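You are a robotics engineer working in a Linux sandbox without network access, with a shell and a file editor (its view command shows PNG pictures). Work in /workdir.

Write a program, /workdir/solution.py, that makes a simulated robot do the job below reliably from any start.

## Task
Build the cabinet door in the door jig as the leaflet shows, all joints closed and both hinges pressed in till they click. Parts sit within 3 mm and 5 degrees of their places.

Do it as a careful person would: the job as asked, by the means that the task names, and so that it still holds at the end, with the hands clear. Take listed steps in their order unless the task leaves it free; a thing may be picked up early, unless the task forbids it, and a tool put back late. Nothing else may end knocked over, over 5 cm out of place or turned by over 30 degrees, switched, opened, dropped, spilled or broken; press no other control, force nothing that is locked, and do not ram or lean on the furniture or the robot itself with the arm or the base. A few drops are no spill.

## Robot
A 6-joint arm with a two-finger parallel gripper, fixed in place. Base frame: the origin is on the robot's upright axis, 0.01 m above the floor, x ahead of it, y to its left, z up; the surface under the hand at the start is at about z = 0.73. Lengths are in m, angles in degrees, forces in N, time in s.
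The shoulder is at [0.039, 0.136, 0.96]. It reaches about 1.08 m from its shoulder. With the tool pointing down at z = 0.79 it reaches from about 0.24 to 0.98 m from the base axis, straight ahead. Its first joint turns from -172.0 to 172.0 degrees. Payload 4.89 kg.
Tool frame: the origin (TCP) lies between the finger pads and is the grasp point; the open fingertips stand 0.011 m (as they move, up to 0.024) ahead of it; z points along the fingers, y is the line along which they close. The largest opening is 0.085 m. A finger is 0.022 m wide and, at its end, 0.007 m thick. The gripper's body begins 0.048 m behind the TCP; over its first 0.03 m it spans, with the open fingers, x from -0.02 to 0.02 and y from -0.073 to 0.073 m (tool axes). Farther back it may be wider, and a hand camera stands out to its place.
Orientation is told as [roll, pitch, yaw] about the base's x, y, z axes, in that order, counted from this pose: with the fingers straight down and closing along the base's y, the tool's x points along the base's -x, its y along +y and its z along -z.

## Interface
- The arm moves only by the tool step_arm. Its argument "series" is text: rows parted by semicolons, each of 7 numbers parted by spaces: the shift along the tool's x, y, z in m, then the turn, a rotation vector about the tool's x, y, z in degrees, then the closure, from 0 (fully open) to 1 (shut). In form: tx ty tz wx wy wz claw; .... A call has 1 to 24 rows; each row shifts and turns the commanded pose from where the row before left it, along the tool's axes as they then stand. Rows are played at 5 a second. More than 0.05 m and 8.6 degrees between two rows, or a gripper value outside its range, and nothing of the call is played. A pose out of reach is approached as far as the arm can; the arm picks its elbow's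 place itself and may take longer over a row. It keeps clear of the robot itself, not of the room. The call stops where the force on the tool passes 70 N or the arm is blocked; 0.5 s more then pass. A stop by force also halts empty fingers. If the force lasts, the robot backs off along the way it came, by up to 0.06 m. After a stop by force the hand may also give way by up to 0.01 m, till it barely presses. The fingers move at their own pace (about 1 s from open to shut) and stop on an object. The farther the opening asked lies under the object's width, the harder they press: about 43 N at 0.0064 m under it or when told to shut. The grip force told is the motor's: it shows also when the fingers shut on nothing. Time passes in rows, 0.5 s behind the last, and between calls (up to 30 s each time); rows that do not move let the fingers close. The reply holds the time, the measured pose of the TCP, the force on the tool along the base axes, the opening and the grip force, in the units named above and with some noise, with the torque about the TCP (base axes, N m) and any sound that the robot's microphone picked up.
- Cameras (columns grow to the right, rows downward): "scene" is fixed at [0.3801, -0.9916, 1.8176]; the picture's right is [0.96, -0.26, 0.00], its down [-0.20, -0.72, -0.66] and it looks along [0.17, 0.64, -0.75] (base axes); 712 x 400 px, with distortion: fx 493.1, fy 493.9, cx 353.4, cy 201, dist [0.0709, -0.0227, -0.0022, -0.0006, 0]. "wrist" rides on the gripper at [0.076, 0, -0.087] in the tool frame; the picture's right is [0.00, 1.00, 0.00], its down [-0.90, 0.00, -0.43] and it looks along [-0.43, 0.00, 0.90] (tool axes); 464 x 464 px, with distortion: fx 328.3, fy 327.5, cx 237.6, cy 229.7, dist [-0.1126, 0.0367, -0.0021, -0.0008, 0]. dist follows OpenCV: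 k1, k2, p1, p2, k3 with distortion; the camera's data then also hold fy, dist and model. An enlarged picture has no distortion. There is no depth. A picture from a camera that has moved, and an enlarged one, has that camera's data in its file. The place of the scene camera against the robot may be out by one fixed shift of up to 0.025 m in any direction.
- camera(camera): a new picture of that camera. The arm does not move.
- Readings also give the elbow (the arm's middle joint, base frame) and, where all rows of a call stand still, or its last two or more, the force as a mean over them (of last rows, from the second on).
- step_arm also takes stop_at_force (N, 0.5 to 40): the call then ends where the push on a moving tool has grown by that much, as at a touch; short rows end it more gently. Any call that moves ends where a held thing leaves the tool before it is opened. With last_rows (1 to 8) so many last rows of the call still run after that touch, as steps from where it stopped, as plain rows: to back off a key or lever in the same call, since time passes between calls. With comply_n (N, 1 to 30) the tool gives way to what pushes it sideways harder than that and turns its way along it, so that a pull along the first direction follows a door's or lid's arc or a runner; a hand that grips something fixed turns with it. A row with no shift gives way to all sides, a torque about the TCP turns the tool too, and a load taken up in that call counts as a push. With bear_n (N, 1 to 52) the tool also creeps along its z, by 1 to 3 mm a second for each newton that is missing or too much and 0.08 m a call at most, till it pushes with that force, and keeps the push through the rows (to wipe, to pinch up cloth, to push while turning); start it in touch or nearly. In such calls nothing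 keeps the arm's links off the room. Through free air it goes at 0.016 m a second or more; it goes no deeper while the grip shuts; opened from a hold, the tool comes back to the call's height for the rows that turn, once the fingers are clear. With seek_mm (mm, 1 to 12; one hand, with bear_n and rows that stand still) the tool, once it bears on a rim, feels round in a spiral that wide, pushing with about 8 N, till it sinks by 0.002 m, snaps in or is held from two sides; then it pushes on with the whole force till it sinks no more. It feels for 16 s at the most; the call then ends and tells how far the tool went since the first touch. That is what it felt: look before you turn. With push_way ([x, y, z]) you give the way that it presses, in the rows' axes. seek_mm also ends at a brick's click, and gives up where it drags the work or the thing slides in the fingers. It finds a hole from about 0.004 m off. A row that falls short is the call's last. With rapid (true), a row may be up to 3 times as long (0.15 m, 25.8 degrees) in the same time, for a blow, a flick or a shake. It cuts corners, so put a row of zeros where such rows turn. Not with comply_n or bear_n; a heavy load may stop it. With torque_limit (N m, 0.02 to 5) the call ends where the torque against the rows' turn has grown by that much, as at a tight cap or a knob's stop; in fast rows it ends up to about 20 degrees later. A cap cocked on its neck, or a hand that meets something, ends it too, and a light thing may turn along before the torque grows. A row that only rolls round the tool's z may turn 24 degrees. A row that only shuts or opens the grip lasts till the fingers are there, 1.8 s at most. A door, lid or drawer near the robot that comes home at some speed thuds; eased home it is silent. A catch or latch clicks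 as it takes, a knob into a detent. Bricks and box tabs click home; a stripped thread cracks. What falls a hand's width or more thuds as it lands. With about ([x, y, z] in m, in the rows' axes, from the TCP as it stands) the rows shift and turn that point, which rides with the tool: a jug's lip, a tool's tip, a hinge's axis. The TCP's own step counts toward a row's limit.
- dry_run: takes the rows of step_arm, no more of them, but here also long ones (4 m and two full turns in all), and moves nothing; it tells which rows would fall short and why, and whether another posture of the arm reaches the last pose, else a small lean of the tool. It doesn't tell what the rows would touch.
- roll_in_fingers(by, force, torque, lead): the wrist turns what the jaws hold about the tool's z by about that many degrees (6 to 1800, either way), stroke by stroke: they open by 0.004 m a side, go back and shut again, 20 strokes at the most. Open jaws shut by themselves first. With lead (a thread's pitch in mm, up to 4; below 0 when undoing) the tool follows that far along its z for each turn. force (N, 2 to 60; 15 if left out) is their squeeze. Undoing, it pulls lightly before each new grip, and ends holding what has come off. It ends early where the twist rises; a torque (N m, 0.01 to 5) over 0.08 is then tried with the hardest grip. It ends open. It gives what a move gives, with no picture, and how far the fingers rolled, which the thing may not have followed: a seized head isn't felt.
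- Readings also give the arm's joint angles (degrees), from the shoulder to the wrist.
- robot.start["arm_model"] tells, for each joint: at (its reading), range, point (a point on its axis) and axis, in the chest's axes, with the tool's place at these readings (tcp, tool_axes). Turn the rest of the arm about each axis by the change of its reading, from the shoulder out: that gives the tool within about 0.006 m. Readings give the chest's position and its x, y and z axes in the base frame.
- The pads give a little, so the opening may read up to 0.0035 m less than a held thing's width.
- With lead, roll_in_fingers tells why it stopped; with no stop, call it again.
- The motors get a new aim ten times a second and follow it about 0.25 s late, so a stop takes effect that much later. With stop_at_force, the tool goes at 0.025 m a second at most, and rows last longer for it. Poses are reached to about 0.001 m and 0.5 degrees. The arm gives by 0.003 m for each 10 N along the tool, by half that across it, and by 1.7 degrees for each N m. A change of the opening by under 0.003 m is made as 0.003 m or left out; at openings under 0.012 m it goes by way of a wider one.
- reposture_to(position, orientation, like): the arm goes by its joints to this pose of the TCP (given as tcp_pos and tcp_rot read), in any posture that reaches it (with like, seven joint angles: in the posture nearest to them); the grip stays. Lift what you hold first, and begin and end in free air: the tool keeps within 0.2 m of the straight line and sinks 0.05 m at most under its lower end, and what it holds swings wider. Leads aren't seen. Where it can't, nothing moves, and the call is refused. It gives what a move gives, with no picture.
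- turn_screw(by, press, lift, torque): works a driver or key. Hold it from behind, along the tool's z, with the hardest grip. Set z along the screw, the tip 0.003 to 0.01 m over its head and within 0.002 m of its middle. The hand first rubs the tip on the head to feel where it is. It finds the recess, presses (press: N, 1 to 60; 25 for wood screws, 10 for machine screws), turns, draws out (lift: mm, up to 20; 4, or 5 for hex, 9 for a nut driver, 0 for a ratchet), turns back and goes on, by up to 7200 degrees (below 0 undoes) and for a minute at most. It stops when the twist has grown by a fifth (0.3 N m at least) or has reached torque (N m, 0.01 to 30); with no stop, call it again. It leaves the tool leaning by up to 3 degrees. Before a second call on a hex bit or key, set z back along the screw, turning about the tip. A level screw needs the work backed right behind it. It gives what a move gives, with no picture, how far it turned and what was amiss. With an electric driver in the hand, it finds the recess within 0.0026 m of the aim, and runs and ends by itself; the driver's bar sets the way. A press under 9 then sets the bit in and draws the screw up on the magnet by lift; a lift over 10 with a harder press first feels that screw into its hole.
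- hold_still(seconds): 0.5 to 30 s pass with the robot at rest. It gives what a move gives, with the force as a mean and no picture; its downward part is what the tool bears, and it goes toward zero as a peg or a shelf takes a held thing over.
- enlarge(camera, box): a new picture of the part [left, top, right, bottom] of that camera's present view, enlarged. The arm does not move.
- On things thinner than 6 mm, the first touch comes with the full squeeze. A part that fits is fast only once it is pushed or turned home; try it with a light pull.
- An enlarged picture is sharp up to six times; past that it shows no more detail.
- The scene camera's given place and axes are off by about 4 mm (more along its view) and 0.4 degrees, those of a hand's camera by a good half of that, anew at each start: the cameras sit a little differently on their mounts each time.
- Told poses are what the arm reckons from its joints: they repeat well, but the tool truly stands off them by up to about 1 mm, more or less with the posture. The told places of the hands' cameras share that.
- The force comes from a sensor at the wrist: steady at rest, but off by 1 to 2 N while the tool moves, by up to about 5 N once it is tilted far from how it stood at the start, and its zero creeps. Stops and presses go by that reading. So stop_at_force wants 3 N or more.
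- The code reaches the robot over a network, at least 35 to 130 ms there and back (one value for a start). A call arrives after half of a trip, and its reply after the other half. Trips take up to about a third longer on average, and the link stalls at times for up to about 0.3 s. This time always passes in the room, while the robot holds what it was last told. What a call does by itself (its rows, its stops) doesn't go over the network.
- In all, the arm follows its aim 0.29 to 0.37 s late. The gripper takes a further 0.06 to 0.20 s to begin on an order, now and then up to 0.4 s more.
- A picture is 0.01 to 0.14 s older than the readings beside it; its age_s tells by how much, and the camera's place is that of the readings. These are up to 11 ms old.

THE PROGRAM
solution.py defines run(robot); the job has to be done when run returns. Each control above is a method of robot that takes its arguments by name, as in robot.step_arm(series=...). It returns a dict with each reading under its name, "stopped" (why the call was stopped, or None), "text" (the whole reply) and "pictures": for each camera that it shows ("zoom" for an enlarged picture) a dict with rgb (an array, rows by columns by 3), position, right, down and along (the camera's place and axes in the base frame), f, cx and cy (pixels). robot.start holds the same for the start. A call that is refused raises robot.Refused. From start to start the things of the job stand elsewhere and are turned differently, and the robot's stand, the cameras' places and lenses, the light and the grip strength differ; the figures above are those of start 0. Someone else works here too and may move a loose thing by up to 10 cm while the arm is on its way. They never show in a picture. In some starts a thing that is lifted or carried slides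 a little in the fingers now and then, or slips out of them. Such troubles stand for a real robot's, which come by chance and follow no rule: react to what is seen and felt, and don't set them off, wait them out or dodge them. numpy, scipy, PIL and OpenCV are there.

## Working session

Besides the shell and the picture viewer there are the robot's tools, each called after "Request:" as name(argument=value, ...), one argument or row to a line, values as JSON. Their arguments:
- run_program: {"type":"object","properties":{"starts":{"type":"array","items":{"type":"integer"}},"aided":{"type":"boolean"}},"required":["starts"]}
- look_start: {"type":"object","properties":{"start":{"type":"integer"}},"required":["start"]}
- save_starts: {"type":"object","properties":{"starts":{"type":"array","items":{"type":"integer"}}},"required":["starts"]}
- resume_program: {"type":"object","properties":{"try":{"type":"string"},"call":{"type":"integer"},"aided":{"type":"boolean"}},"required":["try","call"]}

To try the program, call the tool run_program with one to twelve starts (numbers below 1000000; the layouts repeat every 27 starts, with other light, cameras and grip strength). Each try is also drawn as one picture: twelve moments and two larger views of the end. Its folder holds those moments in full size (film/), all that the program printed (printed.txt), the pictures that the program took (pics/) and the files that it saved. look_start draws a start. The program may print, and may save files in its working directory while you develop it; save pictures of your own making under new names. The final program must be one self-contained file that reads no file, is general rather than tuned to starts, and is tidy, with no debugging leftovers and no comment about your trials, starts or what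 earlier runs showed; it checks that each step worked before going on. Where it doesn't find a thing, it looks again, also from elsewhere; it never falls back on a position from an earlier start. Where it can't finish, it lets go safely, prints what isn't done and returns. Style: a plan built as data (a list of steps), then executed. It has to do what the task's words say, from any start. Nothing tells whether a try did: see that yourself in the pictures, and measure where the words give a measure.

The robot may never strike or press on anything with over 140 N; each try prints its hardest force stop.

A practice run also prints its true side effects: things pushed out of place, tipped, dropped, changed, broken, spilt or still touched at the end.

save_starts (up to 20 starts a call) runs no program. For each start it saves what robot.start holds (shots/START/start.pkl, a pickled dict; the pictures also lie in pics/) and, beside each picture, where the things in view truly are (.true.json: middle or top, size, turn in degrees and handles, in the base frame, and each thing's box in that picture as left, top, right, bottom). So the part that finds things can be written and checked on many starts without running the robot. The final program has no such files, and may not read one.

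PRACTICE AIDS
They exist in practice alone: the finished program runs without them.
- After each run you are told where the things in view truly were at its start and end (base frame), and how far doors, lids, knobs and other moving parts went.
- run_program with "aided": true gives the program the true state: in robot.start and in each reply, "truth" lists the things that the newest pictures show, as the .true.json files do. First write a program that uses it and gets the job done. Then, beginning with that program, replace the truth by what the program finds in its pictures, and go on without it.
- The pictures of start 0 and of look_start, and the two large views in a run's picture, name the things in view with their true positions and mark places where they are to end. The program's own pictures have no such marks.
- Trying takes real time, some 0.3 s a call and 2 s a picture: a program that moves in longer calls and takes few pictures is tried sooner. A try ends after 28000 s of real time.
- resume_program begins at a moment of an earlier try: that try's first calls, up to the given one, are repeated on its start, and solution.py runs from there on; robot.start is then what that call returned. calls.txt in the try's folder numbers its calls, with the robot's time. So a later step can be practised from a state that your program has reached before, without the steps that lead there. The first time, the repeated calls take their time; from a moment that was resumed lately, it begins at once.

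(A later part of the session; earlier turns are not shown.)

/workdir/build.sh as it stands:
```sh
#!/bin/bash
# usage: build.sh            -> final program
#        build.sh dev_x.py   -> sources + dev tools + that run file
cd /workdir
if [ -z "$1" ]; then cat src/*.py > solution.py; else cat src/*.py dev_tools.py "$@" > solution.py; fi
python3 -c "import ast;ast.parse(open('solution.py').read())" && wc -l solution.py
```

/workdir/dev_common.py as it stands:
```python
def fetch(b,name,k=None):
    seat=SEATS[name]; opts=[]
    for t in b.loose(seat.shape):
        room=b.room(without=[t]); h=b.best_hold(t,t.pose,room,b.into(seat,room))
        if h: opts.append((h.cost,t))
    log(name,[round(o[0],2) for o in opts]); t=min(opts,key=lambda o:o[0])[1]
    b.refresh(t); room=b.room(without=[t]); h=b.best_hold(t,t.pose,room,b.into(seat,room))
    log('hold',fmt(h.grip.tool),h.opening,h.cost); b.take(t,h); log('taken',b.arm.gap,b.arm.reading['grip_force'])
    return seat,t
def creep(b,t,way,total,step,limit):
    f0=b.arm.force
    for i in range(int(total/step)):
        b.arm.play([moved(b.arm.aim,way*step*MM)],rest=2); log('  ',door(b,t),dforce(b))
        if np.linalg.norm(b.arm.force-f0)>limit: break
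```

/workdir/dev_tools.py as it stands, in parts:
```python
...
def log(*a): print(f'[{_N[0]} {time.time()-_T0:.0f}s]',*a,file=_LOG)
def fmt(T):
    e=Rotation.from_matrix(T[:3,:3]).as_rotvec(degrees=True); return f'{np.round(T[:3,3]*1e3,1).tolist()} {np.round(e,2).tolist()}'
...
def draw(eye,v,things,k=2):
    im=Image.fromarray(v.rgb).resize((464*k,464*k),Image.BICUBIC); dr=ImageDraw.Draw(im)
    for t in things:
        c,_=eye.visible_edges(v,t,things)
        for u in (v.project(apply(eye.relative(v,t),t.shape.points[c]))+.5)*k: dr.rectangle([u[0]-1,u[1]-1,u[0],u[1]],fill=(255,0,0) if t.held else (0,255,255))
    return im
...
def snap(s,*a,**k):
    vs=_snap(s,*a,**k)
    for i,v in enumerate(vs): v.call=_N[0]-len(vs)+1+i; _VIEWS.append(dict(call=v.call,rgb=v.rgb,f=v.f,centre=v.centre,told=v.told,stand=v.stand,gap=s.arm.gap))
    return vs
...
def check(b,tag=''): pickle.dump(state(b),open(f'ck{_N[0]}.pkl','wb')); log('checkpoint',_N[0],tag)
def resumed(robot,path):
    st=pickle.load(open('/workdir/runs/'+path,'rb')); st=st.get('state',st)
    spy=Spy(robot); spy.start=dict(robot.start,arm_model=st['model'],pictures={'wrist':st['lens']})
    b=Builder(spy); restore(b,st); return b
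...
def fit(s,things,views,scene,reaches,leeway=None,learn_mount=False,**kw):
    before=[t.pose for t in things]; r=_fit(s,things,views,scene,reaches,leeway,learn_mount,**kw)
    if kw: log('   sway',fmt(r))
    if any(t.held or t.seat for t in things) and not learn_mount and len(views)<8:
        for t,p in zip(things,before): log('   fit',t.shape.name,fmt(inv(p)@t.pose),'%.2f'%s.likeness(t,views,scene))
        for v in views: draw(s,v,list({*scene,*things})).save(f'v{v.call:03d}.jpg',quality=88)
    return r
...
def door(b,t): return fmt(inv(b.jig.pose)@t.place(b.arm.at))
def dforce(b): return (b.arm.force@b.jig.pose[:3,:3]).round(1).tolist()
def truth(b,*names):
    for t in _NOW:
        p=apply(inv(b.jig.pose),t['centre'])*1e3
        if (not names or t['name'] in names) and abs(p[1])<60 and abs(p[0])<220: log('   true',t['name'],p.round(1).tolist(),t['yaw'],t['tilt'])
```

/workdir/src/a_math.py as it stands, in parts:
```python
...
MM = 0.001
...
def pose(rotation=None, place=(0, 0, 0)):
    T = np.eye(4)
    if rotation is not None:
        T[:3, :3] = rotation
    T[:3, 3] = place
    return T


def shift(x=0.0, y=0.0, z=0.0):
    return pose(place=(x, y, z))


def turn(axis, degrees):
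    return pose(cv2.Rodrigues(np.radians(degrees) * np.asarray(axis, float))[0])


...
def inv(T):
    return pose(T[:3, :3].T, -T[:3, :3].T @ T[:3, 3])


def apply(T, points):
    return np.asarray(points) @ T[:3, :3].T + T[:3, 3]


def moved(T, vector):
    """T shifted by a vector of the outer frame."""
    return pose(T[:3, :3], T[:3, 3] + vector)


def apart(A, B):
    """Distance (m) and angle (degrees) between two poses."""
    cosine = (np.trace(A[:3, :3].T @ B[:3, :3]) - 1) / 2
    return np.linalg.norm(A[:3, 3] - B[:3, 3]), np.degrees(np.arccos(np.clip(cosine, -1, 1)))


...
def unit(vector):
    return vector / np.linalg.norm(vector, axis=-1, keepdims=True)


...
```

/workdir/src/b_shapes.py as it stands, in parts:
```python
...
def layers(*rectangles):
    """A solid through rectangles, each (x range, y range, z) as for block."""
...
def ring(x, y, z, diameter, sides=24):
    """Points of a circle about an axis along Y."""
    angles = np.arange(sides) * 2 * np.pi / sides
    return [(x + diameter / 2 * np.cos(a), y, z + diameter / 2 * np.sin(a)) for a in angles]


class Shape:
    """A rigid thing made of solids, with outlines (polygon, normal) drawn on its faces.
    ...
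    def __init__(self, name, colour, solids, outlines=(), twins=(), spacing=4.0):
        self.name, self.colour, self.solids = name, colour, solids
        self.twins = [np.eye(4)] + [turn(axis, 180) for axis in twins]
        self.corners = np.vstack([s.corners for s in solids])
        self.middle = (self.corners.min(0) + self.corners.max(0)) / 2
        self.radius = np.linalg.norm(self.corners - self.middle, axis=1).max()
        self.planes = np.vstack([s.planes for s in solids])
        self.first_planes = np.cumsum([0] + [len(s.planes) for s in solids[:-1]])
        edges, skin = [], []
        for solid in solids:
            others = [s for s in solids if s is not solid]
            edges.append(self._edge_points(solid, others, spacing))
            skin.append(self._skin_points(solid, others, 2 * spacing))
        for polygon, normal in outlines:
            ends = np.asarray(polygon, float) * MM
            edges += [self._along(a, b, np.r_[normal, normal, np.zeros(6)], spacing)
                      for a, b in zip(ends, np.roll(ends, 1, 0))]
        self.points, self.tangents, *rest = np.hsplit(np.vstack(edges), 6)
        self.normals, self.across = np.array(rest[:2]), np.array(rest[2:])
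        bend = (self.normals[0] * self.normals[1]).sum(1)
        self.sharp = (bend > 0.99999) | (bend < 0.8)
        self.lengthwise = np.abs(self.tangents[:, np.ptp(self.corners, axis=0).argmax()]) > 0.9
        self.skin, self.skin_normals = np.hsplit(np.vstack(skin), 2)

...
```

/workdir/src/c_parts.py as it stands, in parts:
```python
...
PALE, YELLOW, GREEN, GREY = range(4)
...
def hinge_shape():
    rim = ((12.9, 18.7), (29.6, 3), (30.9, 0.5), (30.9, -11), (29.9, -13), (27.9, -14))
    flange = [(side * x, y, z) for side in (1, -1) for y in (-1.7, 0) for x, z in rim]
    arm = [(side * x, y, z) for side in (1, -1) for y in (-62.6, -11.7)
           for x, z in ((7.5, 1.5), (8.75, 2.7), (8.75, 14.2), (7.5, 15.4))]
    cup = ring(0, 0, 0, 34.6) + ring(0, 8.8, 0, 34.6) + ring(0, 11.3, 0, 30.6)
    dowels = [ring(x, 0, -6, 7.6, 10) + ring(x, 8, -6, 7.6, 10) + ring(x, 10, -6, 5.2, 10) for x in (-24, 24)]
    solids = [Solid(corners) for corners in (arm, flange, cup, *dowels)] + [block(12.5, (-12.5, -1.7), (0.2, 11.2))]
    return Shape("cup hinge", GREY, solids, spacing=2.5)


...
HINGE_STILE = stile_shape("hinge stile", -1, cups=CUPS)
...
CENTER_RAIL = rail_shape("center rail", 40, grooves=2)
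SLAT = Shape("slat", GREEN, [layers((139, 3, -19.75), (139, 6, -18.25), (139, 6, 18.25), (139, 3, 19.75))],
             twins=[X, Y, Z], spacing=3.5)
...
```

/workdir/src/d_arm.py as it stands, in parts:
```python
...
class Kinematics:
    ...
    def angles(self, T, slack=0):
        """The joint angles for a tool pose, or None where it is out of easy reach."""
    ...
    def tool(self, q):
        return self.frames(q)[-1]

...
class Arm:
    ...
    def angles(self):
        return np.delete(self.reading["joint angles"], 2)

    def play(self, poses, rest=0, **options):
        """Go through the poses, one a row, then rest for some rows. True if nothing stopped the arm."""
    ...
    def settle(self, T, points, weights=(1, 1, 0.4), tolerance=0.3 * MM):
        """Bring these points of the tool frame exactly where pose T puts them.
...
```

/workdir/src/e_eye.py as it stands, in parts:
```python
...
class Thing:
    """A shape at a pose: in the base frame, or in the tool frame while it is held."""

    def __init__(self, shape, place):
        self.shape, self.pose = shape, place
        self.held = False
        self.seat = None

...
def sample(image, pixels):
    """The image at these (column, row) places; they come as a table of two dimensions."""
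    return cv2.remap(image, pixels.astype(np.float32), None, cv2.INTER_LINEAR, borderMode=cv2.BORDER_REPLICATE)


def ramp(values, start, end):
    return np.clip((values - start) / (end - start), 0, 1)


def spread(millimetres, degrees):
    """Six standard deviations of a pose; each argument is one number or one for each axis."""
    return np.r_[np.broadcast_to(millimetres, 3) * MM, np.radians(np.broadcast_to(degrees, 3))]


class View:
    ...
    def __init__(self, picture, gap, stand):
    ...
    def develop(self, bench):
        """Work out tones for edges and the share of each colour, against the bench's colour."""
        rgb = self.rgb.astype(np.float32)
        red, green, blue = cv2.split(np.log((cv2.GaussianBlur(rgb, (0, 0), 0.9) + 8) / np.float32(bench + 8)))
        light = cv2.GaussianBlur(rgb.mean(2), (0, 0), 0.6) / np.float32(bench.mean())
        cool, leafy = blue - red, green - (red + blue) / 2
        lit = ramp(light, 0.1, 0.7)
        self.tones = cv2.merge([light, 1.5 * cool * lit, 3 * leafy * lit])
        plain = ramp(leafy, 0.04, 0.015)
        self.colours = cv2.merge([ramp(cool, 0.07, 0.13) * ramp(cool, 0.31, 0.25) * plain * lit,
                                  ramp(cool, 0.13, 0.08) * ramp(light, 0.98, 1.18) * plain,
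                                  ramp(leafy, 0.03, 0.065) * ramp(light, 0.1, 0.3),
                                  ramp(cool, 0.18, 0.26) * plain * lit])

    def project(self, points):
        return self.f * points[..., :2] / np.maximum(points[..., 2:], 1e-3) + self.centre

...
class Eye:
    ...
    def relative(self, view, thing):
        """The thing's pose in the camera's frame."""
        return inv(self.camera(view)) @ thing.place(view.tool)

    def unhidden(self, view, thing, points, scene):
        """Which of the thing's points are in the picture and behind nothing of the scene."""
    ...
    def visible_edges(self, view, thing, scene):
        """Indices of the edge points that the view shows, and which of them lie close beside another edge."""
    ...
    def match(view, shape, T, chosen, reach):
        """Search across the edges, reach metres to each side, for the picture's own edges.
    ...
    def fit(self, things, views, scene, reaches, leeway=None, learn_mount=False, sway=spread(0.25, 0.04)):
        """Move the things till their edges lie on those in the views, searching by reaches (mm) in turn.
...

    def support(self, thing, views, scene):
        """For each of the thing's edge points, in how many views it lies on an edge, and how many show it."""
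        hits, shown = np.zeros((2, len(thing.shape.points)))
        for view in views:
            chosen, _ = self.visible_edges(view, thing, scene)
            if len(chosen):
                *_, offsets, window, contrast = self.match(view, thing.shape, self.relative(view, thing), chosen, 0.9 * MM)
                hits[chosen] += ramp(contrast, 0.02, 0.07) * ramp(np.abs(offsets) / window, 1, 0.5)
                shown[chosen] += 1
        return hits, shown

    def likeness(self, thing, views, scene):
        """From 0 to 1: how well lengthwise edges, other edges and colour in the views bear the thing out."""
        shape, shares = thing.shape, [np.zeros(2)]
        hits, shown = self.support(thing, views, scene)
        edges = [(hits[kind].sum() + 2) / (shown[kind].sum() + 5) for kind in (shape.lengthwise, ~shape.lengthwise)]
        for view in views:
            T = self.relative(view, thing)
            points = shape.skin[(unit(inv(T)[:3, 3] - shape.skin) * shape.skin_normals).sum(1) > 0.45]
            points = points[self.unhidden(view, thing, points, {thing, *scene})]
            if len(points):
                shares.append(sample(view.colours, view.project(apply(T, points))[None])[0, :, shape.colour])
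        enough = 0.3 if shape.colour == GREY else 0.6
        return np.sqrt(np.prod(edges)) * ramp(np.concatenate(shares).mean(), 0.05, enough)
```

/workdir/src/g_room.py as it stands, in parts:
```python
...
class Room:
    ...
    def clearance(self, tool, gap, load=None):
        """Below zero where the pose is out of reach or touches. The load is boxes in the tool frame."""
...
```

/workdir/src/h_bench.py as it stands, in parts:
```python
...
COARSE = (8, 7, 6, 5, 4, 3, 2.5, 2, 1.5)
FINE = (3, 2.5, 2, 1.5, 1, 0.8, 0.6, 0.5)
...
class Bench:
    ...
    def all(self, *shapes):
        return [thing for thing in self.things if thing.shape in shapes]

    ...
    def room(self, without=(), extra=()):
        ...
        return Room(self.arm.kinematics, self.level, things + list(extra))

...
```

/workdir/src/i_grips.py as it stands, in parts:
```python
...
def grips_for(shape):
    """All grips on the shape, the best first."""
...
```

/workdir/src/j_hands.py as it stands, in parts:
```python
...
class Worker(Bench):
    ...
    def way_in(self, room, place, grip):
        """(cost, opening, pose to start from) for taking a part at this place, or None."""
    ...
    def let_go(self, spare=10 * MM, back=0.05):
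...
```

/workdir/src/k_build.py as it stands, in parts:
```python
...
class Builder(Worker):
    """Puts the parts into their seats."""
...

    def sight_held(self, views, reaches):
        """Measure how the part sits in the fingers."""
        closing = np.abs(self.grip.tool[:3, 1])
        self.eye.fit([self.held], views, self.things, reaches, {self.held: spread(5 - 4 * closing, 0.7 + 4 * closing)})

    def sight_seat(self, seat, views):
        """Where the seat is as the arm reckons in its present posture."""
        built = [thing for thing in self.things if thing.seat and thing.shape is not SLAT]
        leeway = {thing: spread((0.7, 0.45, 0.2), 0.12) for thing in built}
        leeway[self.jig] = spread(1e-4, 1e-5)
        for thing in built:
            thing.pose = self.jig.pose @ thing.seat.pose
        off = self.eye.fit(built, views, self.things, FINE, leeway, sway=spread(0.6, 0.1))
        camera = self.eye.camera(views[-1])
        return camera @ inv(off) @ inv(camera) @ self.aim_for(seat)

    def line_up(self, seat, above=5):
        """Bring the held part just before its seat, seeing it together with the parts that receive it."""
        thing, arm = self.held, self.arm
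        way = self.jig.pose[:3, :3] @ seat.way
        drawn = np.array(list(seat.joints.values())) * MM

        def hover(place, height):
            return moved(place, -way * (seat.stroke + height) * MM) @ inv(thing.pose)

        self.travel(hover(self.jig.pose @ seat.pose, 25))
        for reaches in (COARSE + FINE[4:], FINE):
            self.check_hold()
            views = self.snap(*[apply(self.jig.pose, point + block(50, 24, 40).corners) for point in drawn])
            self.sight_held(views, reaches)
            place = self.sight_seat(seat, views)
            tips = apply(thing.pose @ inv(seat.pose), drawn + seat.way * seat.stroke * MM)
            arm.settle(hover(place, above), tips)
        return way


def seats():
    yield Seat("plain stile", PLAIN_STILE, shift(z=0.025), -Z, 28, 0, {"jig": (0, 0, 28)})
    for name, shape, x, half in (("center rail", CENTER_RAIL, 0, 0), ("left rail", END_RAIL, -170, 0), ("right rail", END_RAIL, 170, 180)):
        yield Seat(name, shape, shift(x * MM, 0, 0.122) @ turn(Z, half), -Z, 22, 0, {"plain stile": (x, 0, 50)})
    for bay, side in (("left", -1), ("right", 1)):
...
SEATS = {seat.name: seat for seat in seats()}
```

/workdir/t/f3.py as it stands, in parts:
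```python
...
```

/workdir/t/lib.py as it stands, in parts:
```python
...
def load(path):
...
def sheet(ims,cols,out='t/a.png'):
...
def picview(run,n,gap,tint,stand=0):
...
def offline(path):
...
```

View /workdir/t/a.png

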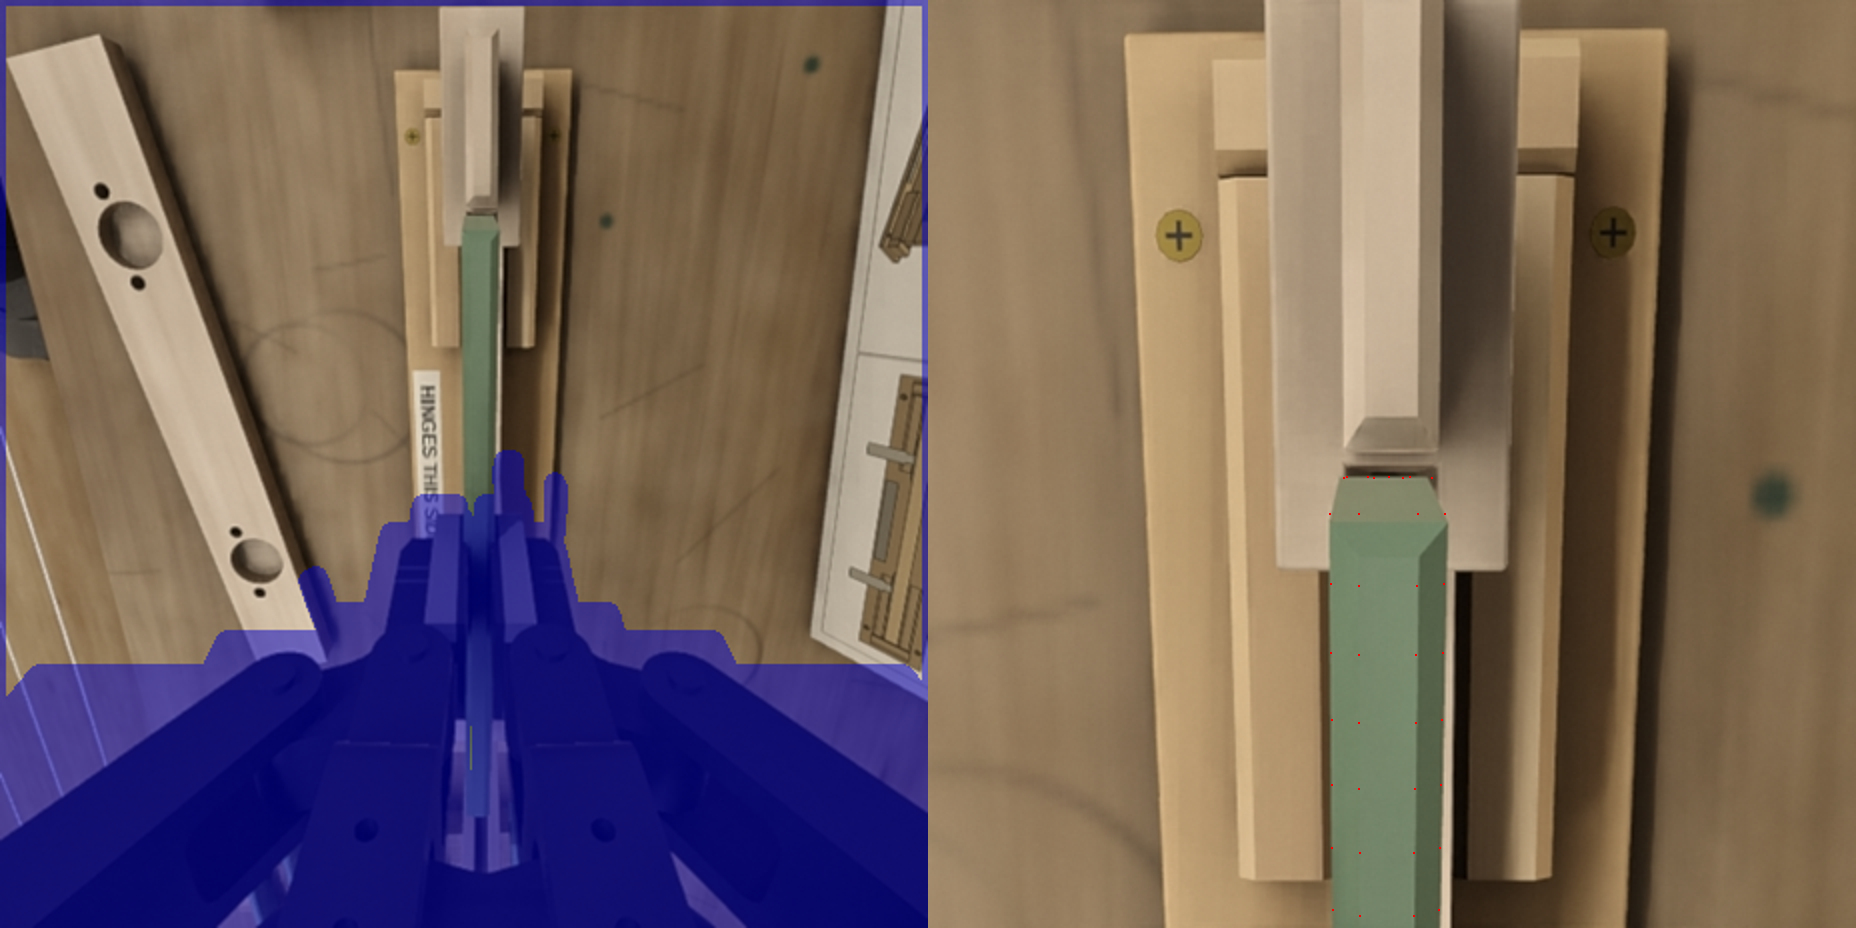

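```bash
cd /workdir && python3 - <<'E'
p='/workdir/src/e_eye.py'; s=open(p).read()
s=s.replace('''                                  ramp(cool, 0.18, 0.26) * plain * lit])
''','''                                  ramp(cool, 0.18, 0.26) * plain * lit])
        self.clear[3:-3, 3:-3] |= cv2.dilate(self.colours[3:-3, 3:-3, GREEN], np.ones((25, 1), np.uint8)) > 0.8
''')
open(p,'w').write(s)
p='/workdir/src/b_shapes.py'; s=open(p).read()
s=s.replace("(bend < 0.8)","(bend < 0.9)")
open(p,'w').write(s)
p='/workdir/src/c_parts.py'; s=open(p).read()
s=s.replace("ring(x, 0, -6, 7.6, 10) + ring(x, 8, -6, 7.6, 10) + ring(x, 10, -6, 5.2, 10)","ring(x, 0, -6, 7.6, 15) + ring(x, 8, -6, 7.6, 15) + ring(x, 10, -6, 5.2, 15)")
s=s.replace("layers((139, 3, -19.75), (139, 6, -18.25), (139, 6, 18.25), (139, 3, 19.75))","layers((136, 3, -19.75), (139, 6, -17.25), (139, 6, 17.25), (136, 3, 19.75))")
open(p,'w').write(s)
E
cat > t/x.py <<'E'
exec(open('/workdir/t/lib.py').read())
b=offline('015_start0/ck248.pkl'); t=b.held
P=inv(b.grip.tool); ims=[]
for h in (1.5,2,3,2.5):
  t.shape=Shape("slat", GREEN, [layers((136, 3, -19.75), (139, 6, -19.75+h), (139, 6, 19.75-h), (136, 3, 19.75))],twins=[X, Y, Z], spacing=3.5); print(h)
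  for ns in ((233,234),(241,242)):
    V=[picview('015_start0',n,.006,b.tint) for n in ns]
    for d in (np.eye(4),shift(.004),shift(-.004,0,.004),turn(Y,4),turn(Y,-4)@shift(0,0,-.004))[:5 if h==2.5 else 1]:
        t.pose=P@d; b.sight_held(V,COARSE+FINE[4:]); print(fmt(inv(P)@t.pose),'%.2f'%b.eye.likeness(t,V,b.things))
t.pose=P;b.sight_held(V,COARSE+FINE[4:])
sheet([draw(b.eye,v,[t]) for v in V],2)
E
python3 t/x.py; tail -6 t/f3.out
```

```text
1.5
[-0.3, -0.1, 3.3] [-0.11, -1.17, 0.01] 0.55
[0.8, -0.1, 0.9] [-0.26, -3.04, 0.0] 0.67
2
[-0.1, -0.1, 3.4] [-0.09, -0.8, 0.03] 0.51
[-1.6, -0.1, 3.4] [-0.23, -1.91, 0.03] 0.40
3
[-0.4, -0.1, 4.0] [-0.03, -0.51, -0.02] 0.52
[-1.8, -0.1, 3.9] [-0.2, -1.59, 0.02] 0.38
2.5
[-0.4, -0.1, 3.7] [-0.09, -0.74, 0.0] 0.52
[1.4, -0.1, 3.2] [-0.1, -0.07, 0.01] 0.63
[0.9, -0.2, 1.3] [-0.31, -2.47, -0.03] 0.58
[1.4, -0.1, 3.2] [-0.1, -0.07, 0.01] 0.63
[-0.1, -0.1, 3.4] [-0.12, -0.86, 0.01] 0.51
[-0.3, -0.1, 3.3] [-0.24, -1.2, 0.03] 0.52
[1.4, -0.1, 3.2] [-0.19, -0.13, 0.05] 0.66
[-1.8, -0.1, 3.8] [-0.22, -1.64, 0.03] 0.40
[1.4, -0.1, 3.2] [-0.2, -0.12, 0.05] 0.66
[-1.5, -0.1, 3.2] [-0.29, -2.14, 0.01] 0.40
7 35s level 0.7440 [] [-1.2, 0.4, -4.4] [0.05, -0.18, -0.13] [853.8, -54.3, 755.9] [-0.0, 0.01, -86.25]
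    hinge  0.95/1.2, plain  0.95/1.0, door j 0.56/0.0, rail b 0.91/1.9, slat b 0.06/1.8, leafle 0.89/0.0, end ra 0.89/1.8, end ra 0.87/1.5, center 0.87/1.2, cup hi 0.80/2.6, cup hi 0.75/2.4 slats [2.  2.2 2.  2.  2.  1.7 2.2 2.1]
8 38s level 0.7348 [] [-0.3, 1.6, -3.9] [0.11, 0.01, 0.28] [855.2, -159.1, 746.8] [-0.0, -0.0, -96.35]
    hinge  0.90/1.1, plain  0.94/1.3, door j 0.73/0.0, rail b 0.86/0.5, slat b 0.03/1.0, leafle 0.95/0.0, end ra 0.92/0.7, end ra 0.86/0.4, center 0.79/0.8, cup hi 0.73/1.1, cup hi 0.71/1.5 slats [1.  1.2 1.  0.6 1.1 0.9 0.2 0.4]
9 40s level 0.7299 [] [2.6, -0.4, -1.6] [-0.06, 0.32, -0.54] [709.2, -130.1, 741.9] [0.0, 0.0, -90.63]
    hinge  0.97/1.5, plain  0.74/1.6, door j 0.78/0.0, rail b 0.94/1.6, slat b 0.00/36.1, leafle 0.84/12.5, end ra 0.94/1.5, end ra 0.91/1.6, center 0.83/2.3, cup hi 0.76/1.0, cup hi 0.73/1.9 slats [ 2.2  1.3  1.4  1.5  1.9  1.3  1.5 36.6]
```

```bash
cd /workdir && python3 - <<'E'
import json,glob
f=glob.glob('shots/0/pics/*scene.true.json')[0]
j=json.load(open(f)); j=j if isinstance(j,list) else j.get('things',j)
seen=set()
for t in j:
    if t['name'] not in seen: seen.add(t['name']); print(t)
E
sed -i 's/(136, 3, -19.75), (139, 6, -19.75+h), (139, 6, 19.75-h), (136, 3, 19.75)/(139, 3, -19.75), (142, 6, -19.75+h), (142, 6, 19.75-h), (139, 3, 19.75)/' t/x.py; python3 t/x.py; python3 t/f3.py 9 "row of slats"; tail -4 t/f3.out
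```

```text
{'name': 'plain stile', 'centre': [0.677, -0.087, 0.755], 'size': [0.39, 0.019, 0.05], 'yaw': -90.0, 'tilt': 0, 'foot_top_z': [0.73, 0.78], 'box': [349, 152, 397, 262]}
{'name': 'end rail', 'centre': [0.8, 0.35, 0.74], 'size': [0.05, 0.019, 0.188], 'yaw': 81.0, 'tilt': 90, 'foot_top_z': [0.73, 0.749], 'box': [340, 101, 394, 117]}
{'name': 'center rail', 'centre': [0.581, 0.094, 0.75], 'size': [0.04, 0.019, 0.188], 'yaw': -166.0, 'tilt': 90, 'foot_top_z': [0.73, 0.77], 'box': [307, 149, 341, 188]}
{'name': 'door slat', 'centre': [0.554, -0.495, 0.76], 'size': [0.139, 0.006, 0.04], 'yaw': -84.0, 'tilt': 0, 'foot_top_z': [0.74, 0.78], 'box': [359, 311, 386, 372]}
{'name': 'hinge stile', 'centre': [0.582, -0.076, 0.74], 'size': [0.39, 0.05, 0.019], 'yaw': -76.0, 'tilt': 0, 'foot_top_z': [0.73, 0.749], 'box': [300, 165, 380, 265]}
{'name': 'cup hinge', 'centre': [0.544, 0.377, 0.74], 'size': [0.062, 0.036, 0.075], 'yaw': 21.0, 'tilt': 106, 'foot_top_z': [0.712, 0.769], 'box': [281, 106, 302, 125]}
{'name': 'rail block', 'centre': [0.731, 0.209, 0.746], 'size': [0.09, 0.22, 0.032], 'yaw': -78.0, 'tilt': 0, 'foot_top_z': [0.73, 0.762], 'box': [323, 115, 395, 159]}
1.5
[2.3, -0.1, -1.5] [-0.22, -3.41, -0.11] 0.60
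[2.2, -0.1, -0.5] [-0.28, -2.4, -0.01] 0.67
2
[2.5, -0.1, -0.8] [-0.3, -2.41, -0.07] 0.57
[-0.5, -0.1, 2.6] [-0.23, -0.87, 0.04] 0.40
3
[2.5, -0.2, -0.7] [-0.37, -2.37, -0.07] 0.60
[0.8, -0.1, 2.8] [-0.23, 0.06, 0.04] 0.52
2.5
[2.5, -0.2, -0.8] [-0.35, -2.39, -0.06] 0.60
[3.0, -0.1, 1.2] [-0.15, 0.05, -0.01] 0.64
[2.5, -0.2, -0.7] [-0.34, -2.34, -0.07] 0.59
[2.3, -0.1, -1.5] [-0.33, -3.32, -0.09] 0.59
[0.9, -0.1, 2.6] [-0.14, 0.04, -0.01] 0.50
[0.9, -0.1, 2.4] [-0.27, -0.21, 0.04] 0.53
[3.0, -0.1, 1.2] [-0.26, -0.01, 0.03] 0.65
[0.9, -0.1, 2.5] [-0.26, -0.17, 0.04] 0.52
[2.3, -0.1, -1.3] [-0.41, -3.22, -0.03] 0.61
[0.9, -0.1, 2.3] [-0.28, -0.33, 0.04] 0.52
   row of slats guess err 18.3 fit err 18.0 like 0.70 raw 0.70 sunk -9.4 [628.9, -508.1, 741.3] [-0.13, -0.1, 89.18]
   row of slats guess err 39.9 fit err 40.2 like 0.62 raw 0.61 sunk -9.6 [664.9, -508.7, 741.4] [-0.11, -0.06, 89.27]
   row of slats guess err 38.8 fit err 40.3 like 0.67 raw 0.66 sunk -9.4 [592.9, -507.3, 741.1] [0.08, -0.06, -90.61]
   row of slats guess err 19.0 fit err 18.2 like 0.69 raw 0.69 sunk -9.5 [628.9, -508.2, 741.4] [-0.15, -0.16, 89.23]
   row of slats guess err 18.9 fit err 17.8 like 0.41 raw 0.40 sunk -8.8 [632.2, -507.6, 740.7] [0.04, 0.2, -92.09]
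   row of slats guess err 42.2 fit err 40.4 like 0.66 raw 0.67 sunk -9.5 [592.9, -507.3, 741.2] [-0.07, -0.02, 89.41]
   row of slats guess err 36.1 fit err 37.6 like 0.27 raw 0.28 sunk -9.5 [662.0, -507.0, 741.3] [-0.05, -0.12, 91.6]
   row of slats guess err 18.7 fit err 18.1 like 0.41 raw 0.40 sunk -9.3 [626.3, -506.9, 741.0] [-0.09, -0.05, 91.68]
   row of slats guess err 44.2 fit err 43.2 like 0.29 raw 0.30 sunk -9.9 [668.1, -506.5, 741.5] [-0.02, -0.07, 86.92]
   row of slats guess err 37.4 fit err 38.7 like 0.49 raw 0.49 sunk -9.0 [594.9, -504.9, 740.9] [0.23, 0.05, -88.69]
   row of slats guess err 31.8 fit err 25.8 like 0.18 raw 0.20 sunk -9.5 [634.0, -491.1, 741.1] [0.02, -0.05, -83.55]
   row of slats guess err 48.8 fit err 47.5 like 0.11 raw 0.11 sunk -9.8 [672.2, -501.1, 741.4] [-0.07, -0.07, 83.35]
   row of slats guess err 40.3 fit err 38.0 like 0.18 raw 0.18 sunk -9.7 [599.0, -494.3, 741.3] [0.04, -0.04, -82.91]
   row of slats guess err 36.0 fit err 33.0 like 0.11 raw 0.13 sunk -9.7 [637.3, -482.7, 741.3] [0.06, -0.02, -79.64]
   row of slats guess err 43.0 fit err 42.7 like 0.09 raw 0.10 sunk -9.5 [640.5, -471.9, 741.1] [0.04, 0.04, -72.51]
   row of slats guess err 58.3 fit err 58.0 like 0.11 raw 0.11 sunk -9.8 [676.6, -481.1, 741.3] [0.03, 0.02, -70.7]
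9 44s level 0.7297 [] [2.6, -0.4, -1.5] [-0.06, 0.32, -0.54] [709.2, -130.2, 741.7] [0.0, 0.01, -90.63]
    hinge  0.98/1.5, plain  0.75/1.7, door j 0.78/0.0, rail b 0.94/1.7, slat b 0.00/1.2, leafle 0.81/11.0, end ra 0.90/1.6, end ra 0.87/1.7, center 0.76/2.2, cup hi 0.77/1.2, cup hi 0.74/2.0 slats [2.4 2.6 2.5 2.1 2.1 2.4 1.5 1.8]
9 40s level 0.7299 [] [2.6, -0.4, -1.6] [-0.06, 0.32, -0.54] [709.2, -130.1, 741.9] [0.0, 0.0, -90.63]
    hinge  0.97/1.5, plain  0.74/1.6, door j 0.78/0.0, rail b 0.94/1.6, slat b 0.00/36.1, leafle 0.84/12.5, end ra 0.94/1.5, end ra 0.91/1.6, center 0.83/2.3, cup hi 0.76/1.0, cup hi 0.73/1.9 slats [ 2.2  1.3  1.4  1.5  1.9  1.3  1.5 36.6]
10 41s level 0.7447 [] [-1.8, 1.3, -3.7] [0.01, 0.15, -0.09] [794.3, -117.7, 756.6] [0.0, 0.0, -93.75]
    hinge  0.92/1.5, plain  0.93/1.9, door j 0.54/0.0, rail b 0.90/1.8, slat b 0.00/1.6, leafle 0.95/19.3, end ra 0.86/1.5, center 0.82/1.3, end ra 0.88/0.6, cup hi 0.77/2.2, cup hi 0.74/2.0 slats [0.6 1.1 1.5 0.7 1.1 0.7 1.  0.9]
```

```bash
cd /workdir && python3 - <<'E'
p='/workdir/src/e_eye.py'; s=open(p).read()
a=s.index('    def support'); 
s=s[:a]+'''    def support(self, thing, views, scene):
        """From 0 to 1: how well the thing's lengthwise edges, and its others, lie on edges in the views."""
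        hits, shown = np.zeros((2, len(thing.shape.points)))
        for view in views:
            chosen, _ = self.visible_edges(view, thing, scene)
            if len(chosen):
                *_, offsets, window, contrast = self.match(view, thing.shape, self.relative(view, thing), chosen, 0.9 * MM)
                hits[chosen] += ramp(contrast, 0.02, 0.07) * ramp(np.abs(offsets) / window, 1, 0.5)
                shown[chosen] += 1
        kinds = thing.shape.lengthwise, ~thing.shape.lengthwise
        return np.sqrt(np.prod([(hits[kind].sum() + 2) / (shown[kind].sum() + 5) for kind in kinds]))

    def likeness(self, thing, views, scene):
        """From 0 to 1: how well edges and colour in the views bear the thing out."""
        shape, shares = thing.shape, [np.zeros(2)]
        for view in views:
            T = self.relative(view, thing)
            points = shape.skin[(unit(inv(T)[:3, 3] - shape.skin) * shape.skin_normals).sum(1) > 0.45]
            points = points[self.unhidden(view, thing, points, {thing, *scene})]
            if len(points):
                shares.append(sample(view.colours, view.project(apply(T, points))[None])[0, :, shape.colour])
        enough = 0.3 if shape.colour == GREY else 0.6
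        return self.support(thing, views, scene) * ramp(np.concatenate(shares).mean(), 0.05, enough)


'''
s=s.replace('''    def __init__(self, shape, place):
        self.shape, self.pose = shape, place
        self.held = False
''','''    def __init__(self, shape, place, held=False):
        self.shape, self.pose, self.held = shape, place, held
''')
open(p,'w').write(s)
p='/workdir/src/k_build.py'; s=open(p).read()
a=s.index('    def sight_held'); b=s.index('    def sight_seat')
s=s[:a]+'''    def sight_held(self, views):
        """Measure how the part sits in the fingers; it may have slid or turned between the pads."""
        thing, closing = self.held, np.abs(self.grip.tool[:3, 1])
        scene = [other for other in self.things if other is not thing]

        def tried(x, z, angle, reaches):
            trial = Thing(thing.shape, shift(x * MM, 0, z * MM) @ turn(Y, angle) @ thing.pose, held=True)
            self.eye.fit([trial], views, scene, reaches, {trial: spread(5 - 4 * closing, 0.7 + 4 * closing)})
            distance, turned = apart(trial.pose, thing.pose)
            return self.eye.support(trial, views, scene) - 0.003 * (distance / MM + turned), trial.pose

        slides = [(0, 0, 0, FINE), (0, 0, 0, COARSE + FINE[4:])]
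        slides += [(*(size * step), FINE) for step in np.eye(3) for size in (3, -3, 7, -7)]
        support, thing.pose = max((tried(*slide) for slide in slides), key=lambda pair: pair[0])
        return support

'''+s[b:]
s=s.replace("for reaches in (COARSE + FINE[4:], FINE):","for _ in range(2):").replace("self.sight_held(views, reaches)","self.sight_held(views)")
s=s.replace('''            arm.settle(hover(place, above), tips)
        return way
''','''            arm.settle(hover(place, above), tips)
        return way

    def advance(self, way, legs, force):
        """Move along a way by legs of (length, step) in mm. False if the push grew by the force before the end."""
        steps = np.concatenate([np.full(count, length / count) for length, step in legs if (count := round(length / step)) > 0])
        return self.arm.play([moved(self.arm.aim, way * gone * MM) for gone in np.cumsum(steps)], stop_at_force=force)
''')
open(p,'w').write(s)
p='/workdir/dev_tools.py'; s=open(p).read()
s=s.replace("if any(t.held or t.seat for t in things) and","if any(t.seat for t in things) and")
s=s.replace("for t,p in zip(things,before): log('   fit',t.shape.name,fmt(inv(p)@t.pose),'%.2f'%s.likeness(t,views,scene))","""for t,p in zip(things,before):
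            if apart(p,t.pose)[0]>2e-5: log('   fit',t.seat.name,fmt(inv(p)@t.pose),'%.2f'%s.support(t,views,scene))""")
s+='''_sh=Builder.sight_held
def sh(s,views):
    t=s.held; p=t.pose; r=_sh(s,views); log('   held',t.shape.name,fmt(inv(p)@t.pose),'%.2f'%s.eye.support(t,views,s.things)); return r
Builder.sight_held=sh
'''
open(p,'w').write(s)
E
cat > dev_x.py <<'E'
def run(robot):
    b=resumed(robot,'015_start0/ck271.pkl'); _N[0]=271
    try:
        for name in list(SEATS)[5:12]:
            seat,t=fetch(b,name); way=b.line_up(seat); log(door(b,t),dforce(b))
            ok=b.advance(way,[(10,1.5),(13,4),(10,1.5)],5) and b.advance(way,[(seat.stroke-seat.short-28-3,5)],5); log(ok,door(b,t),dforce(b))
            b.let_go(); t.seat=seat; t.pose=b.jig.pose@seat.pose; b.snap(); truth(b,'door slat'); check(b,name+' in')
        seat,t=fetch(b,'hinge stile'); way=b.line_up(seat); check(b,'hinge stile lined'); log(door(b,t),dforce(b)); b.snap(); truth(b)
        creep(b,t,way,10,2,6); check(b,'engaged')
        b.let_go(spare=5*MM); t.seat=seat; t.pose=b.jig.pose@seat.pose; b.snap(); truth(b); check(b,'stile in')
    except Exception: log(traceback.format_exc()); print('ERR')
E
./build.sh dev_common.py dev_x.py
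```

```text
1543 solution.py
```

Request:
resume_program(
  try="015_start0",
  call=271,
  aided=true,
)

```text
start 0: the program ran to its end; ended at 846 s after 229 calls; force stops 0; side effects: none; picture: runs/016_start0/film.png
truly, at the start (base frame, m): plain stile middle [0.677, -0.087, 0.755], turned -90.0 degrees; end rail middle [0.8, 0.35, 0.74], turned 81.0 degrees; end rail middle [0.872, 0.219, 0.74], turned 16.0 degrees; center rail middle [0.581, 0.094, 0.75], turned -166.0 degrees; door slat middle [0.554, -0.495, 0.76], turned -84.0 degrees; door slat middle [0.59, -0.492, 0.76], turned -84.0 degrees; door slat middle [0.626, -0.489, 0.76], turned -84.0 degrees; door slat middle [0.662, -0.483, 0.76], turned -84.0 degrees; door slat middle [0.698, -0.482, 0.76], turned -84.0 degrees; door slat middle [0.733, -0.474, 0.76], turned -84.0 degrees; door slat middle [0.769, -0.473, 0.76], turned -84.0 degrees; door slat middle [0.805, -0.471, 0.76], turned -84.0 degrees; hinge stile middle [0.582, -0.076, 0.74], turned -76.0 degrees; cup hinge middle [0.544, 0.377, 0.74], turned 21.0 degrees; cup hinge middle [0.65, 0.367, 0.74], turned 50.0 degrees; rail block middle [0.731, 0.209, 0.746], turned -78.0 degrees
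truly, at the end (base frame, m): plain stile middle [0.758, -0.107, 0.767], turned 93.0 degrees; end rail middle [0.75, 0.063, 0.864], turned -88.0 degrees; end rail middle [0.765, -0.277, 0.864], turned 93.0 degrees; center rail middle [0.758, -0.107, 0.864], turned -87.0 degrees; door slat middle [0.754, -0.024, 0.804], turned -87.0 degrees; door slat middle [0.753, -0.025, 0.844], turned -87.0 degrees; door slat middle [0.754, -0.025, 0.883], turned -87.0 degrees; door slat middle [0.753, -0.025, 0.923], turned -87.0 degrees; door slat middle [0.762, -0.189, 0.804], turned -87.0 degrees; door slat middle [0.761, -0.189, 0.844], turned -88.0 degrees; door slat middle [0.761, -0.19, 0.883], turned -88.0 degrees; door slat middle [0.761, -0.189, 0.923], turned -88.0 degrees; hinge stile middle [0.581, -0.076, 0.74], turned -76.0 degrees; cup hinge middle [0.544, 0.377, 0.74], turned 21.0 degrees; cup hinge middle [0.65, 0.367, 0.74], turned 50.0 degrees; door leaflet middle [1.067, -0.007, 0.863], turned -81.0 degrees
ERR
```

```bash
cd /workdir && grep -v "true door\|fit \|sway" runs/016_start0/log.txt | cut -c1-190 | sed 's/np.float64//g'
```

```text
[271 200s] left slat 2 [(0.0), (0.0), (0.0), (0.0), (0.0), (0.0), (0.0)]
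[279 211s] hold [0.0, 0.0, 31.0] [0.0, 180.0, 0.0] 0.024 0.0
[285 219s] taken 0.0059 41.1
[289 226s]    held slat [0.3, 0.2, 0.0] [-0.02, 0.13, 0.13] 0.69
[296 237s]    held slat [0.0, 0.1, -0.1] [0.15, -0.04, 0.03] 0.70
[302 249s] [-82.1, 0.2, 240.7] [-0.04, 0.17, 0.43] [-0.5, 0.0, 0.3]
[304 258s] True [-82.2, 0.5, 109.8] [-0.04, 0.17, 0.43] [-0.2, -0.2, 0.4]
[307 263s] checkpoint 307 left slat 2 in
[307 263s] left slat 3 [(0.0), (0.0), (0.0), (0.0), (0.0), (0.0)]
[314 271s] hold [0.0, 0.0, 31.0] [0.0, 180.0, 0.0] 0.024 0.0
[320 280s] taken 0.0059 41.3
[324 287s]    held slat [-0.2, 0.1, 0.5] [-0.03, 0.12, -0.03] 0.69
[332 299s]    held slat [0.0, 0.0, -0.6] [0.03, 0.04, 0.01] 0.71
[335 305s] [-81.6, 0.1, 241.0] [0.08, 0.17, 0.23] [-0.3, 0.3, -0.2]
[337 312s] True [-82.4, 0.5, 142.8] [0.08, 0.17, 0.23] [-0.1, 0.1, 0.4]
[340 316s] checkpoint 340 left slat 3 in
[340 316s] left slat 4 [(0.0), (0.0), (0.0), (0.0), (0.0)]
[347 324s] hold [0.0, 0.0, 31.0] [0.0, 180.0, 0.0] 0.024 0.0
[353 332s] taken 0.0059 41.5
[358 340s]    held slat [0.3, 0.2, 0.4] [0.12, 0.13, 0.01] 0.68
[364 346s]    held slat [0.0, -0.0, -0.9] [0.02, 0.04, -0.01] 0.70
[368 353s] [-81.8, -0.3, 240.7] [0.07, 0.0, 0.14] [-0.1, -0.5, 0.3]
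[370 358s] True [-81.3, -0.3, 182.7] [0.07, 0.0, 0.14] [-0.5, 0.0, 0.1]
[373 360s] checkpoint 373 left slat 4 in
[373 360s] right slat 1 [(0.0), (0.0), (0.0), (0.0)]
[380 366s] hold [0.0, 0.0, 31.0] [0.0, 180.0, 0.0] 0.024 0.0
[386 372s] taken 0.0059 41.1
[390 377s]    held slat [0.4, 0.3, -0.3] [-0.12, 0.16, 0.09] 0.69
[395 382s]    held slat [-0.0, 0.0, 0.1] [0.09, -0.08, 0.01] 0.68
[397 385s] [83.0, 0.1, 241.1] [0.04, -0.19, -0.47] [-0.5, -0.2, -0.1]
[399 394s] True [83.3, 0.3, 110.3] [0.04, -0.09, -0.47] [-0.2, 0.0, 0.1]
[402 397s] checkpoint 402 right slat 1 in
[402 397s] right slat 2 [(0.0), (0.0), (0.0)]
[409 403s] hold [0.0, 0.0, 31.0] [0.0, 180.0, 0.0] 0.024 0.0
[415 409s] taken 0.0059 42.0
[419 415s]    held slat [0.6, 0.9, -0.9] [-0.13, -0.09, -0.04] 0.70
[426 423s]    held slat [0.0, -0.0, -0.0] [0.06, -0.0, -0.0] 0.70
[429 429s] [83.0, -0.1, 241.5] [0.07, -0.07, -0.36] [-0.1, -0.3, -0.2]
[431 439s] True [83.6, 0.1, 110.2] [0.07, -0.07, -0.36] [0.0, 0.2, -0.0]
[434 443s] checkpoint 434 right slat 2 in
[434 443s] right slat 3 [(0.0), (0.0)]
[441 452s] hold [0.0, 0.0, 31.0] [0.0, 180.0, 0.0] 0.024 0.0
[447 460s] taken 0.0059 42.0
[451 467s]    held slat [0.3, 0.4, -0.7] [-0.13, 0.22, 0.31] 0.70
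[457 475s]    held slat [-0.0, 0.0, 0.0] [0.08, 0.02, 0.01] 0.71
[462 485s] [83.0, -0.1, 241.0] [-0.25, 0.21, -0.37] [-0.4, 0.0, 0.1]
[464 495s] True [83.5, -0.1, 142.7] [-0.25, 0.21, -0.37] [-0.2, 0.0, -0.0]
[467 498s] checkpoint 467 right slat 3 in
[467 498s] right slat 4 [(0.0)]
[474 506s] hold [0.0, 0.0, 31.0] [0.0, 180.0, 0.0] 0.024 0.0
[480 514s] taken 0.0059 42.0
[484 520s]    held slat [0.6, 0.7, -0.5] [-0.2, 0.07, 0.05] 0.69
[491 531s]    held slat [-0.0, 0.1, -0.2] [0.19, 0.01, 0.03] 0.70
[495 539s] [82.8, 0.1, 240.4] [-0.0, -0.08, -0.26] [-0.2, -0.6, -0.1]
[497 545s] True [82.8, -0.1, 182.4] [-0.0, -0.08, -0.36] [-0.2, -0.1, 0.3]
[500 549s] checkpoint 500 right slat 4 in
[500 549s] hinge stile []
[500 549s] Traceback (most recent call last):
  File "solution.py", line 1540, in run
    seat,t=fetch(b,'hinge stile'); way=b.line_up(seat); check(b,'hinge stile lined'); log(door(b,t),dforce(b)); b.snap(); truth(b)
           ~~~~~^^^^^^^^^^^^^^^^^
  File "solution.py", line 1524, in fetch
    log(name,[round(o[0],2) for o in opts]); t=min(opts,key=lambda o:o[0])[1]
                                               ~~~^^^^^^^^^^^^^^^^^^^^^^^^
ValueError: min() iterable argument is empty
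```

```bash
cd /workdir && cat > t/x.py <<'E'
exec(open('/workdir/t/lib.py').read())
b=offline('016_start0/ck500.pkl'); t,=b.all(HINGE_STILE); seat=SEATS['hinge stile']; room=b.room(without=[t])
place=b.jig.pose@seat.pose
for g in grips_for(HINGE_STILE):
    if (t.pose@g.tool)[2,2]<-.3 and b.way_in(room,t.pose,g):
        print(fmt(g.tool),g.cost,[round(room.clearance(moved(place,Z*o*MM)@g.tool,g.width+5*MM)*1e3,1) for o in (60,30,19,17,15)], b.arm.kinematics.angles(place@g.tool))
E
python3 t/x.py
```

```text
[0.0, -19.0, 0.0] [0.0, 127.28, 127.28] 0 [np.float64(21.9), -1000.0, -1000.0, -1000.0, -1000.0] None
[0.0, -19.0, 0.0] [-90.0, -0.0, -0.0] 0 [np.float64(21.9), -1000.0, -1000.0, -1000.0, -1000.0] None
[30.0, -19.0, 0.0] [0.0, 127.28, 127.28] 0.2 [np.float64(22.0), np.float64(7.2), -1000.0, -1000.0, -1000.0] None
[30.0, -19.0, 0.0] [-90.0, -0.0, -0.0] 0.2 [np.float64(22.0), np.float64(7.2), -1000.0, -1000.0, -1000.0] None
[-30.0, -19.0, 0.0] [0.0, 127.28, 127.28] 0.2 [np.float64(21.9), -1000.0, -1000.0, -1000.0, -1000.0] None
[-30.0, -19.0, 0.0] [-90.0, -0.0, -0.0] 0.2 [np.float64(21.9), -1000.0, -1000.0, -1000.0, -1000.0] None
[-7.3, -21.4, 0.0] [20.53, 116.4, 116.4] 1 [np.float64(21.9), -1000.0, -1000.0, -1000.0, -1000.0] None
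[-7.3, -21.4, 0.0] [-89.0, 15.69, -15.69] 1 [np.float64(21.9), -1000.0, -1000.0, -1000.0, -1000.0] None
[7.3, -21.4, 0.0] [20.53, -116.4, -116.4] 1 [np.float64(22.0), np.float64(-2.0), np.float64(-4.9), np.float64(-4.9), np.float64(-4.9)] [-40.198  51.544 106.315 248.138  27.158  90.255]
[7.3, -21.4, 0.0] [-89.0, -15.69, 15.69] 1 [np.float64(22.0), np.float64(-2.0), np.float64(-4.9), np.float64(-4.9), np.float64(-4.9)] [-40.198  51.544 106.315 248.138  27.158 -89.745]
[22.7, -21.4, 0.0] [20.53, 116.4, 116.4] 1.2 [np.float64(22.0), -1000.0, -1000.0, -1000.0, -1000.0] None
[22.7, -21.4, 0.0] [-89.0, 15.69, -15.69] 1.2 [np.float64(22.0), -1000.0, -1000.0, -1000.0, -1000.0] None
[37.3, -21.4, 0.0] [20.53, -116.4, -116.4] 1.2 [np.float64(22.0), np.float64(8.6), np.float64(2.2), np.float64(2.0), np.float64(-0.0)] [-42.729  52.367 103.704 246.377  24.626  90.285]
[37.3, -21.4, 0.0] [-89.0, -15.69, 15.69] 1.2 [np.float64(22.0), np.float64(8.6), np.float64(2.2), np.float64(2.0), np.float64(-0.0)] [-42.729  52.367 103.704 246.377  24.626 -89.715]
[-37.3, -21.4, 0.0] [20.53, 116.4, 116.4] 1.2 [np.float64(22.0), -1000.0, -1000.0, -1000.0, -1000.0] None
[-37.3, -21.4, 0.0] [-89.0, 15.69, -15.69] 1.2 [np.float64(22.0), -1000.0, -1000.0, -1000.0, -1000.0] None
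[-22.7, -21.4, 0.0] [20.53, -116.4, -116.4] 1.2 [np.float64(21.9), np.float64(6.9), np.float64(2.2), np.float64(0.9), np.float64(-0.2)] [-37.477  50.843 108.632 249.731  29.878  90.229]
[-22.7, -21.4, 0.0] [-89.0, -15.69, 15.69] 1.2 [np.float64(21.9), np.float64(6.9), np.float64(2.2), np.float64(0.9), np.float64(-0.2)] [-37.477  50.843 108.632 249.731  29.878 -89.771]
[50.0, -19.0, 0.0] [0.0, 127.28, 127.28] 2 [np.float64(33.3), np.float64(9.0), np.float64(1.5), np.float64(1.5), -1000.0] None
[50.0, -19.0, 0.0] [-90.0, -0.0, -0.0] 2 [np.float64(33.3), np.float64(9.0), np.float64(1.5), np.float64(1.5), -1000.0] None
[-50.0, -19.0, 0.0] [0.0, 127.28, 127.28] 2 [np.float64(28.9), -1000.0, -1000.0, -1000.0, -1000.0] None
[-50.0, -19.0, 0.0] [-90.0, -0.0, -0.0] 2 [np.float64(28.9), -1000.0, -1000.0, -1000.0, -1000.0] None
[42.7, -21.4, 0.0] [20.53, 116.4, 116.4] 3 [np.float64(27.6), -1000.0, -1000.0, -1000.0, -1000.0] None
[42.7, -21.4, 0.0] [-89.0, 15.69, -15.69] 3 [np.float64(27.6), -1000.0, -1000.0, -1000.0, -1000.0] None
[57.3, -21.4, 0.0] [20.53, -116.4, -116.4] 3 [np.float64(28.2), np.float64(9.0), np.float64(2.2), np.float64(2.0), np.float64(-0.0)] [-44.315  52.987 101.804 245.117  23.04   90.307]
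[57.3, -21.4, 0.0] [-89.0, -15.69, 15.69] 3 [np.float64(28.2), np.float64(9.0), np.float64(2.2), np.float64(2.0), np.float64(-0.0)] [-44.315  52.987 101.804 245.117  23.04  -89.693]
[-57.3, -21.4, 0.0] [20.53, 116.4, 116.4] 3 [np.float64(29.9), -1000.0, -1000.0, -1000.0, -1000.0] None
[-57.3, -21.4, 0.0] [-89.0, 15.69, -15.69] 3 [np.float64(29.9), -1000.0, -1000.0, -1000.0, -1000.0] None
[-42.7, -21.4, 0.0] [20.53, -116.4, -116.4] 3 [np.float64(27.9), np.float64(9.0), np.float64(2.2), np.float64(2.0), np.float64(-0.0)] None
[-42.7, -21.4, 0.0] [-89.0, -15.69, 15.69] 3 [np.float64(27.9), np.float64(9.0), np.float64(2.2), np.float64(2.0), np.float64(-0.0)] None
```

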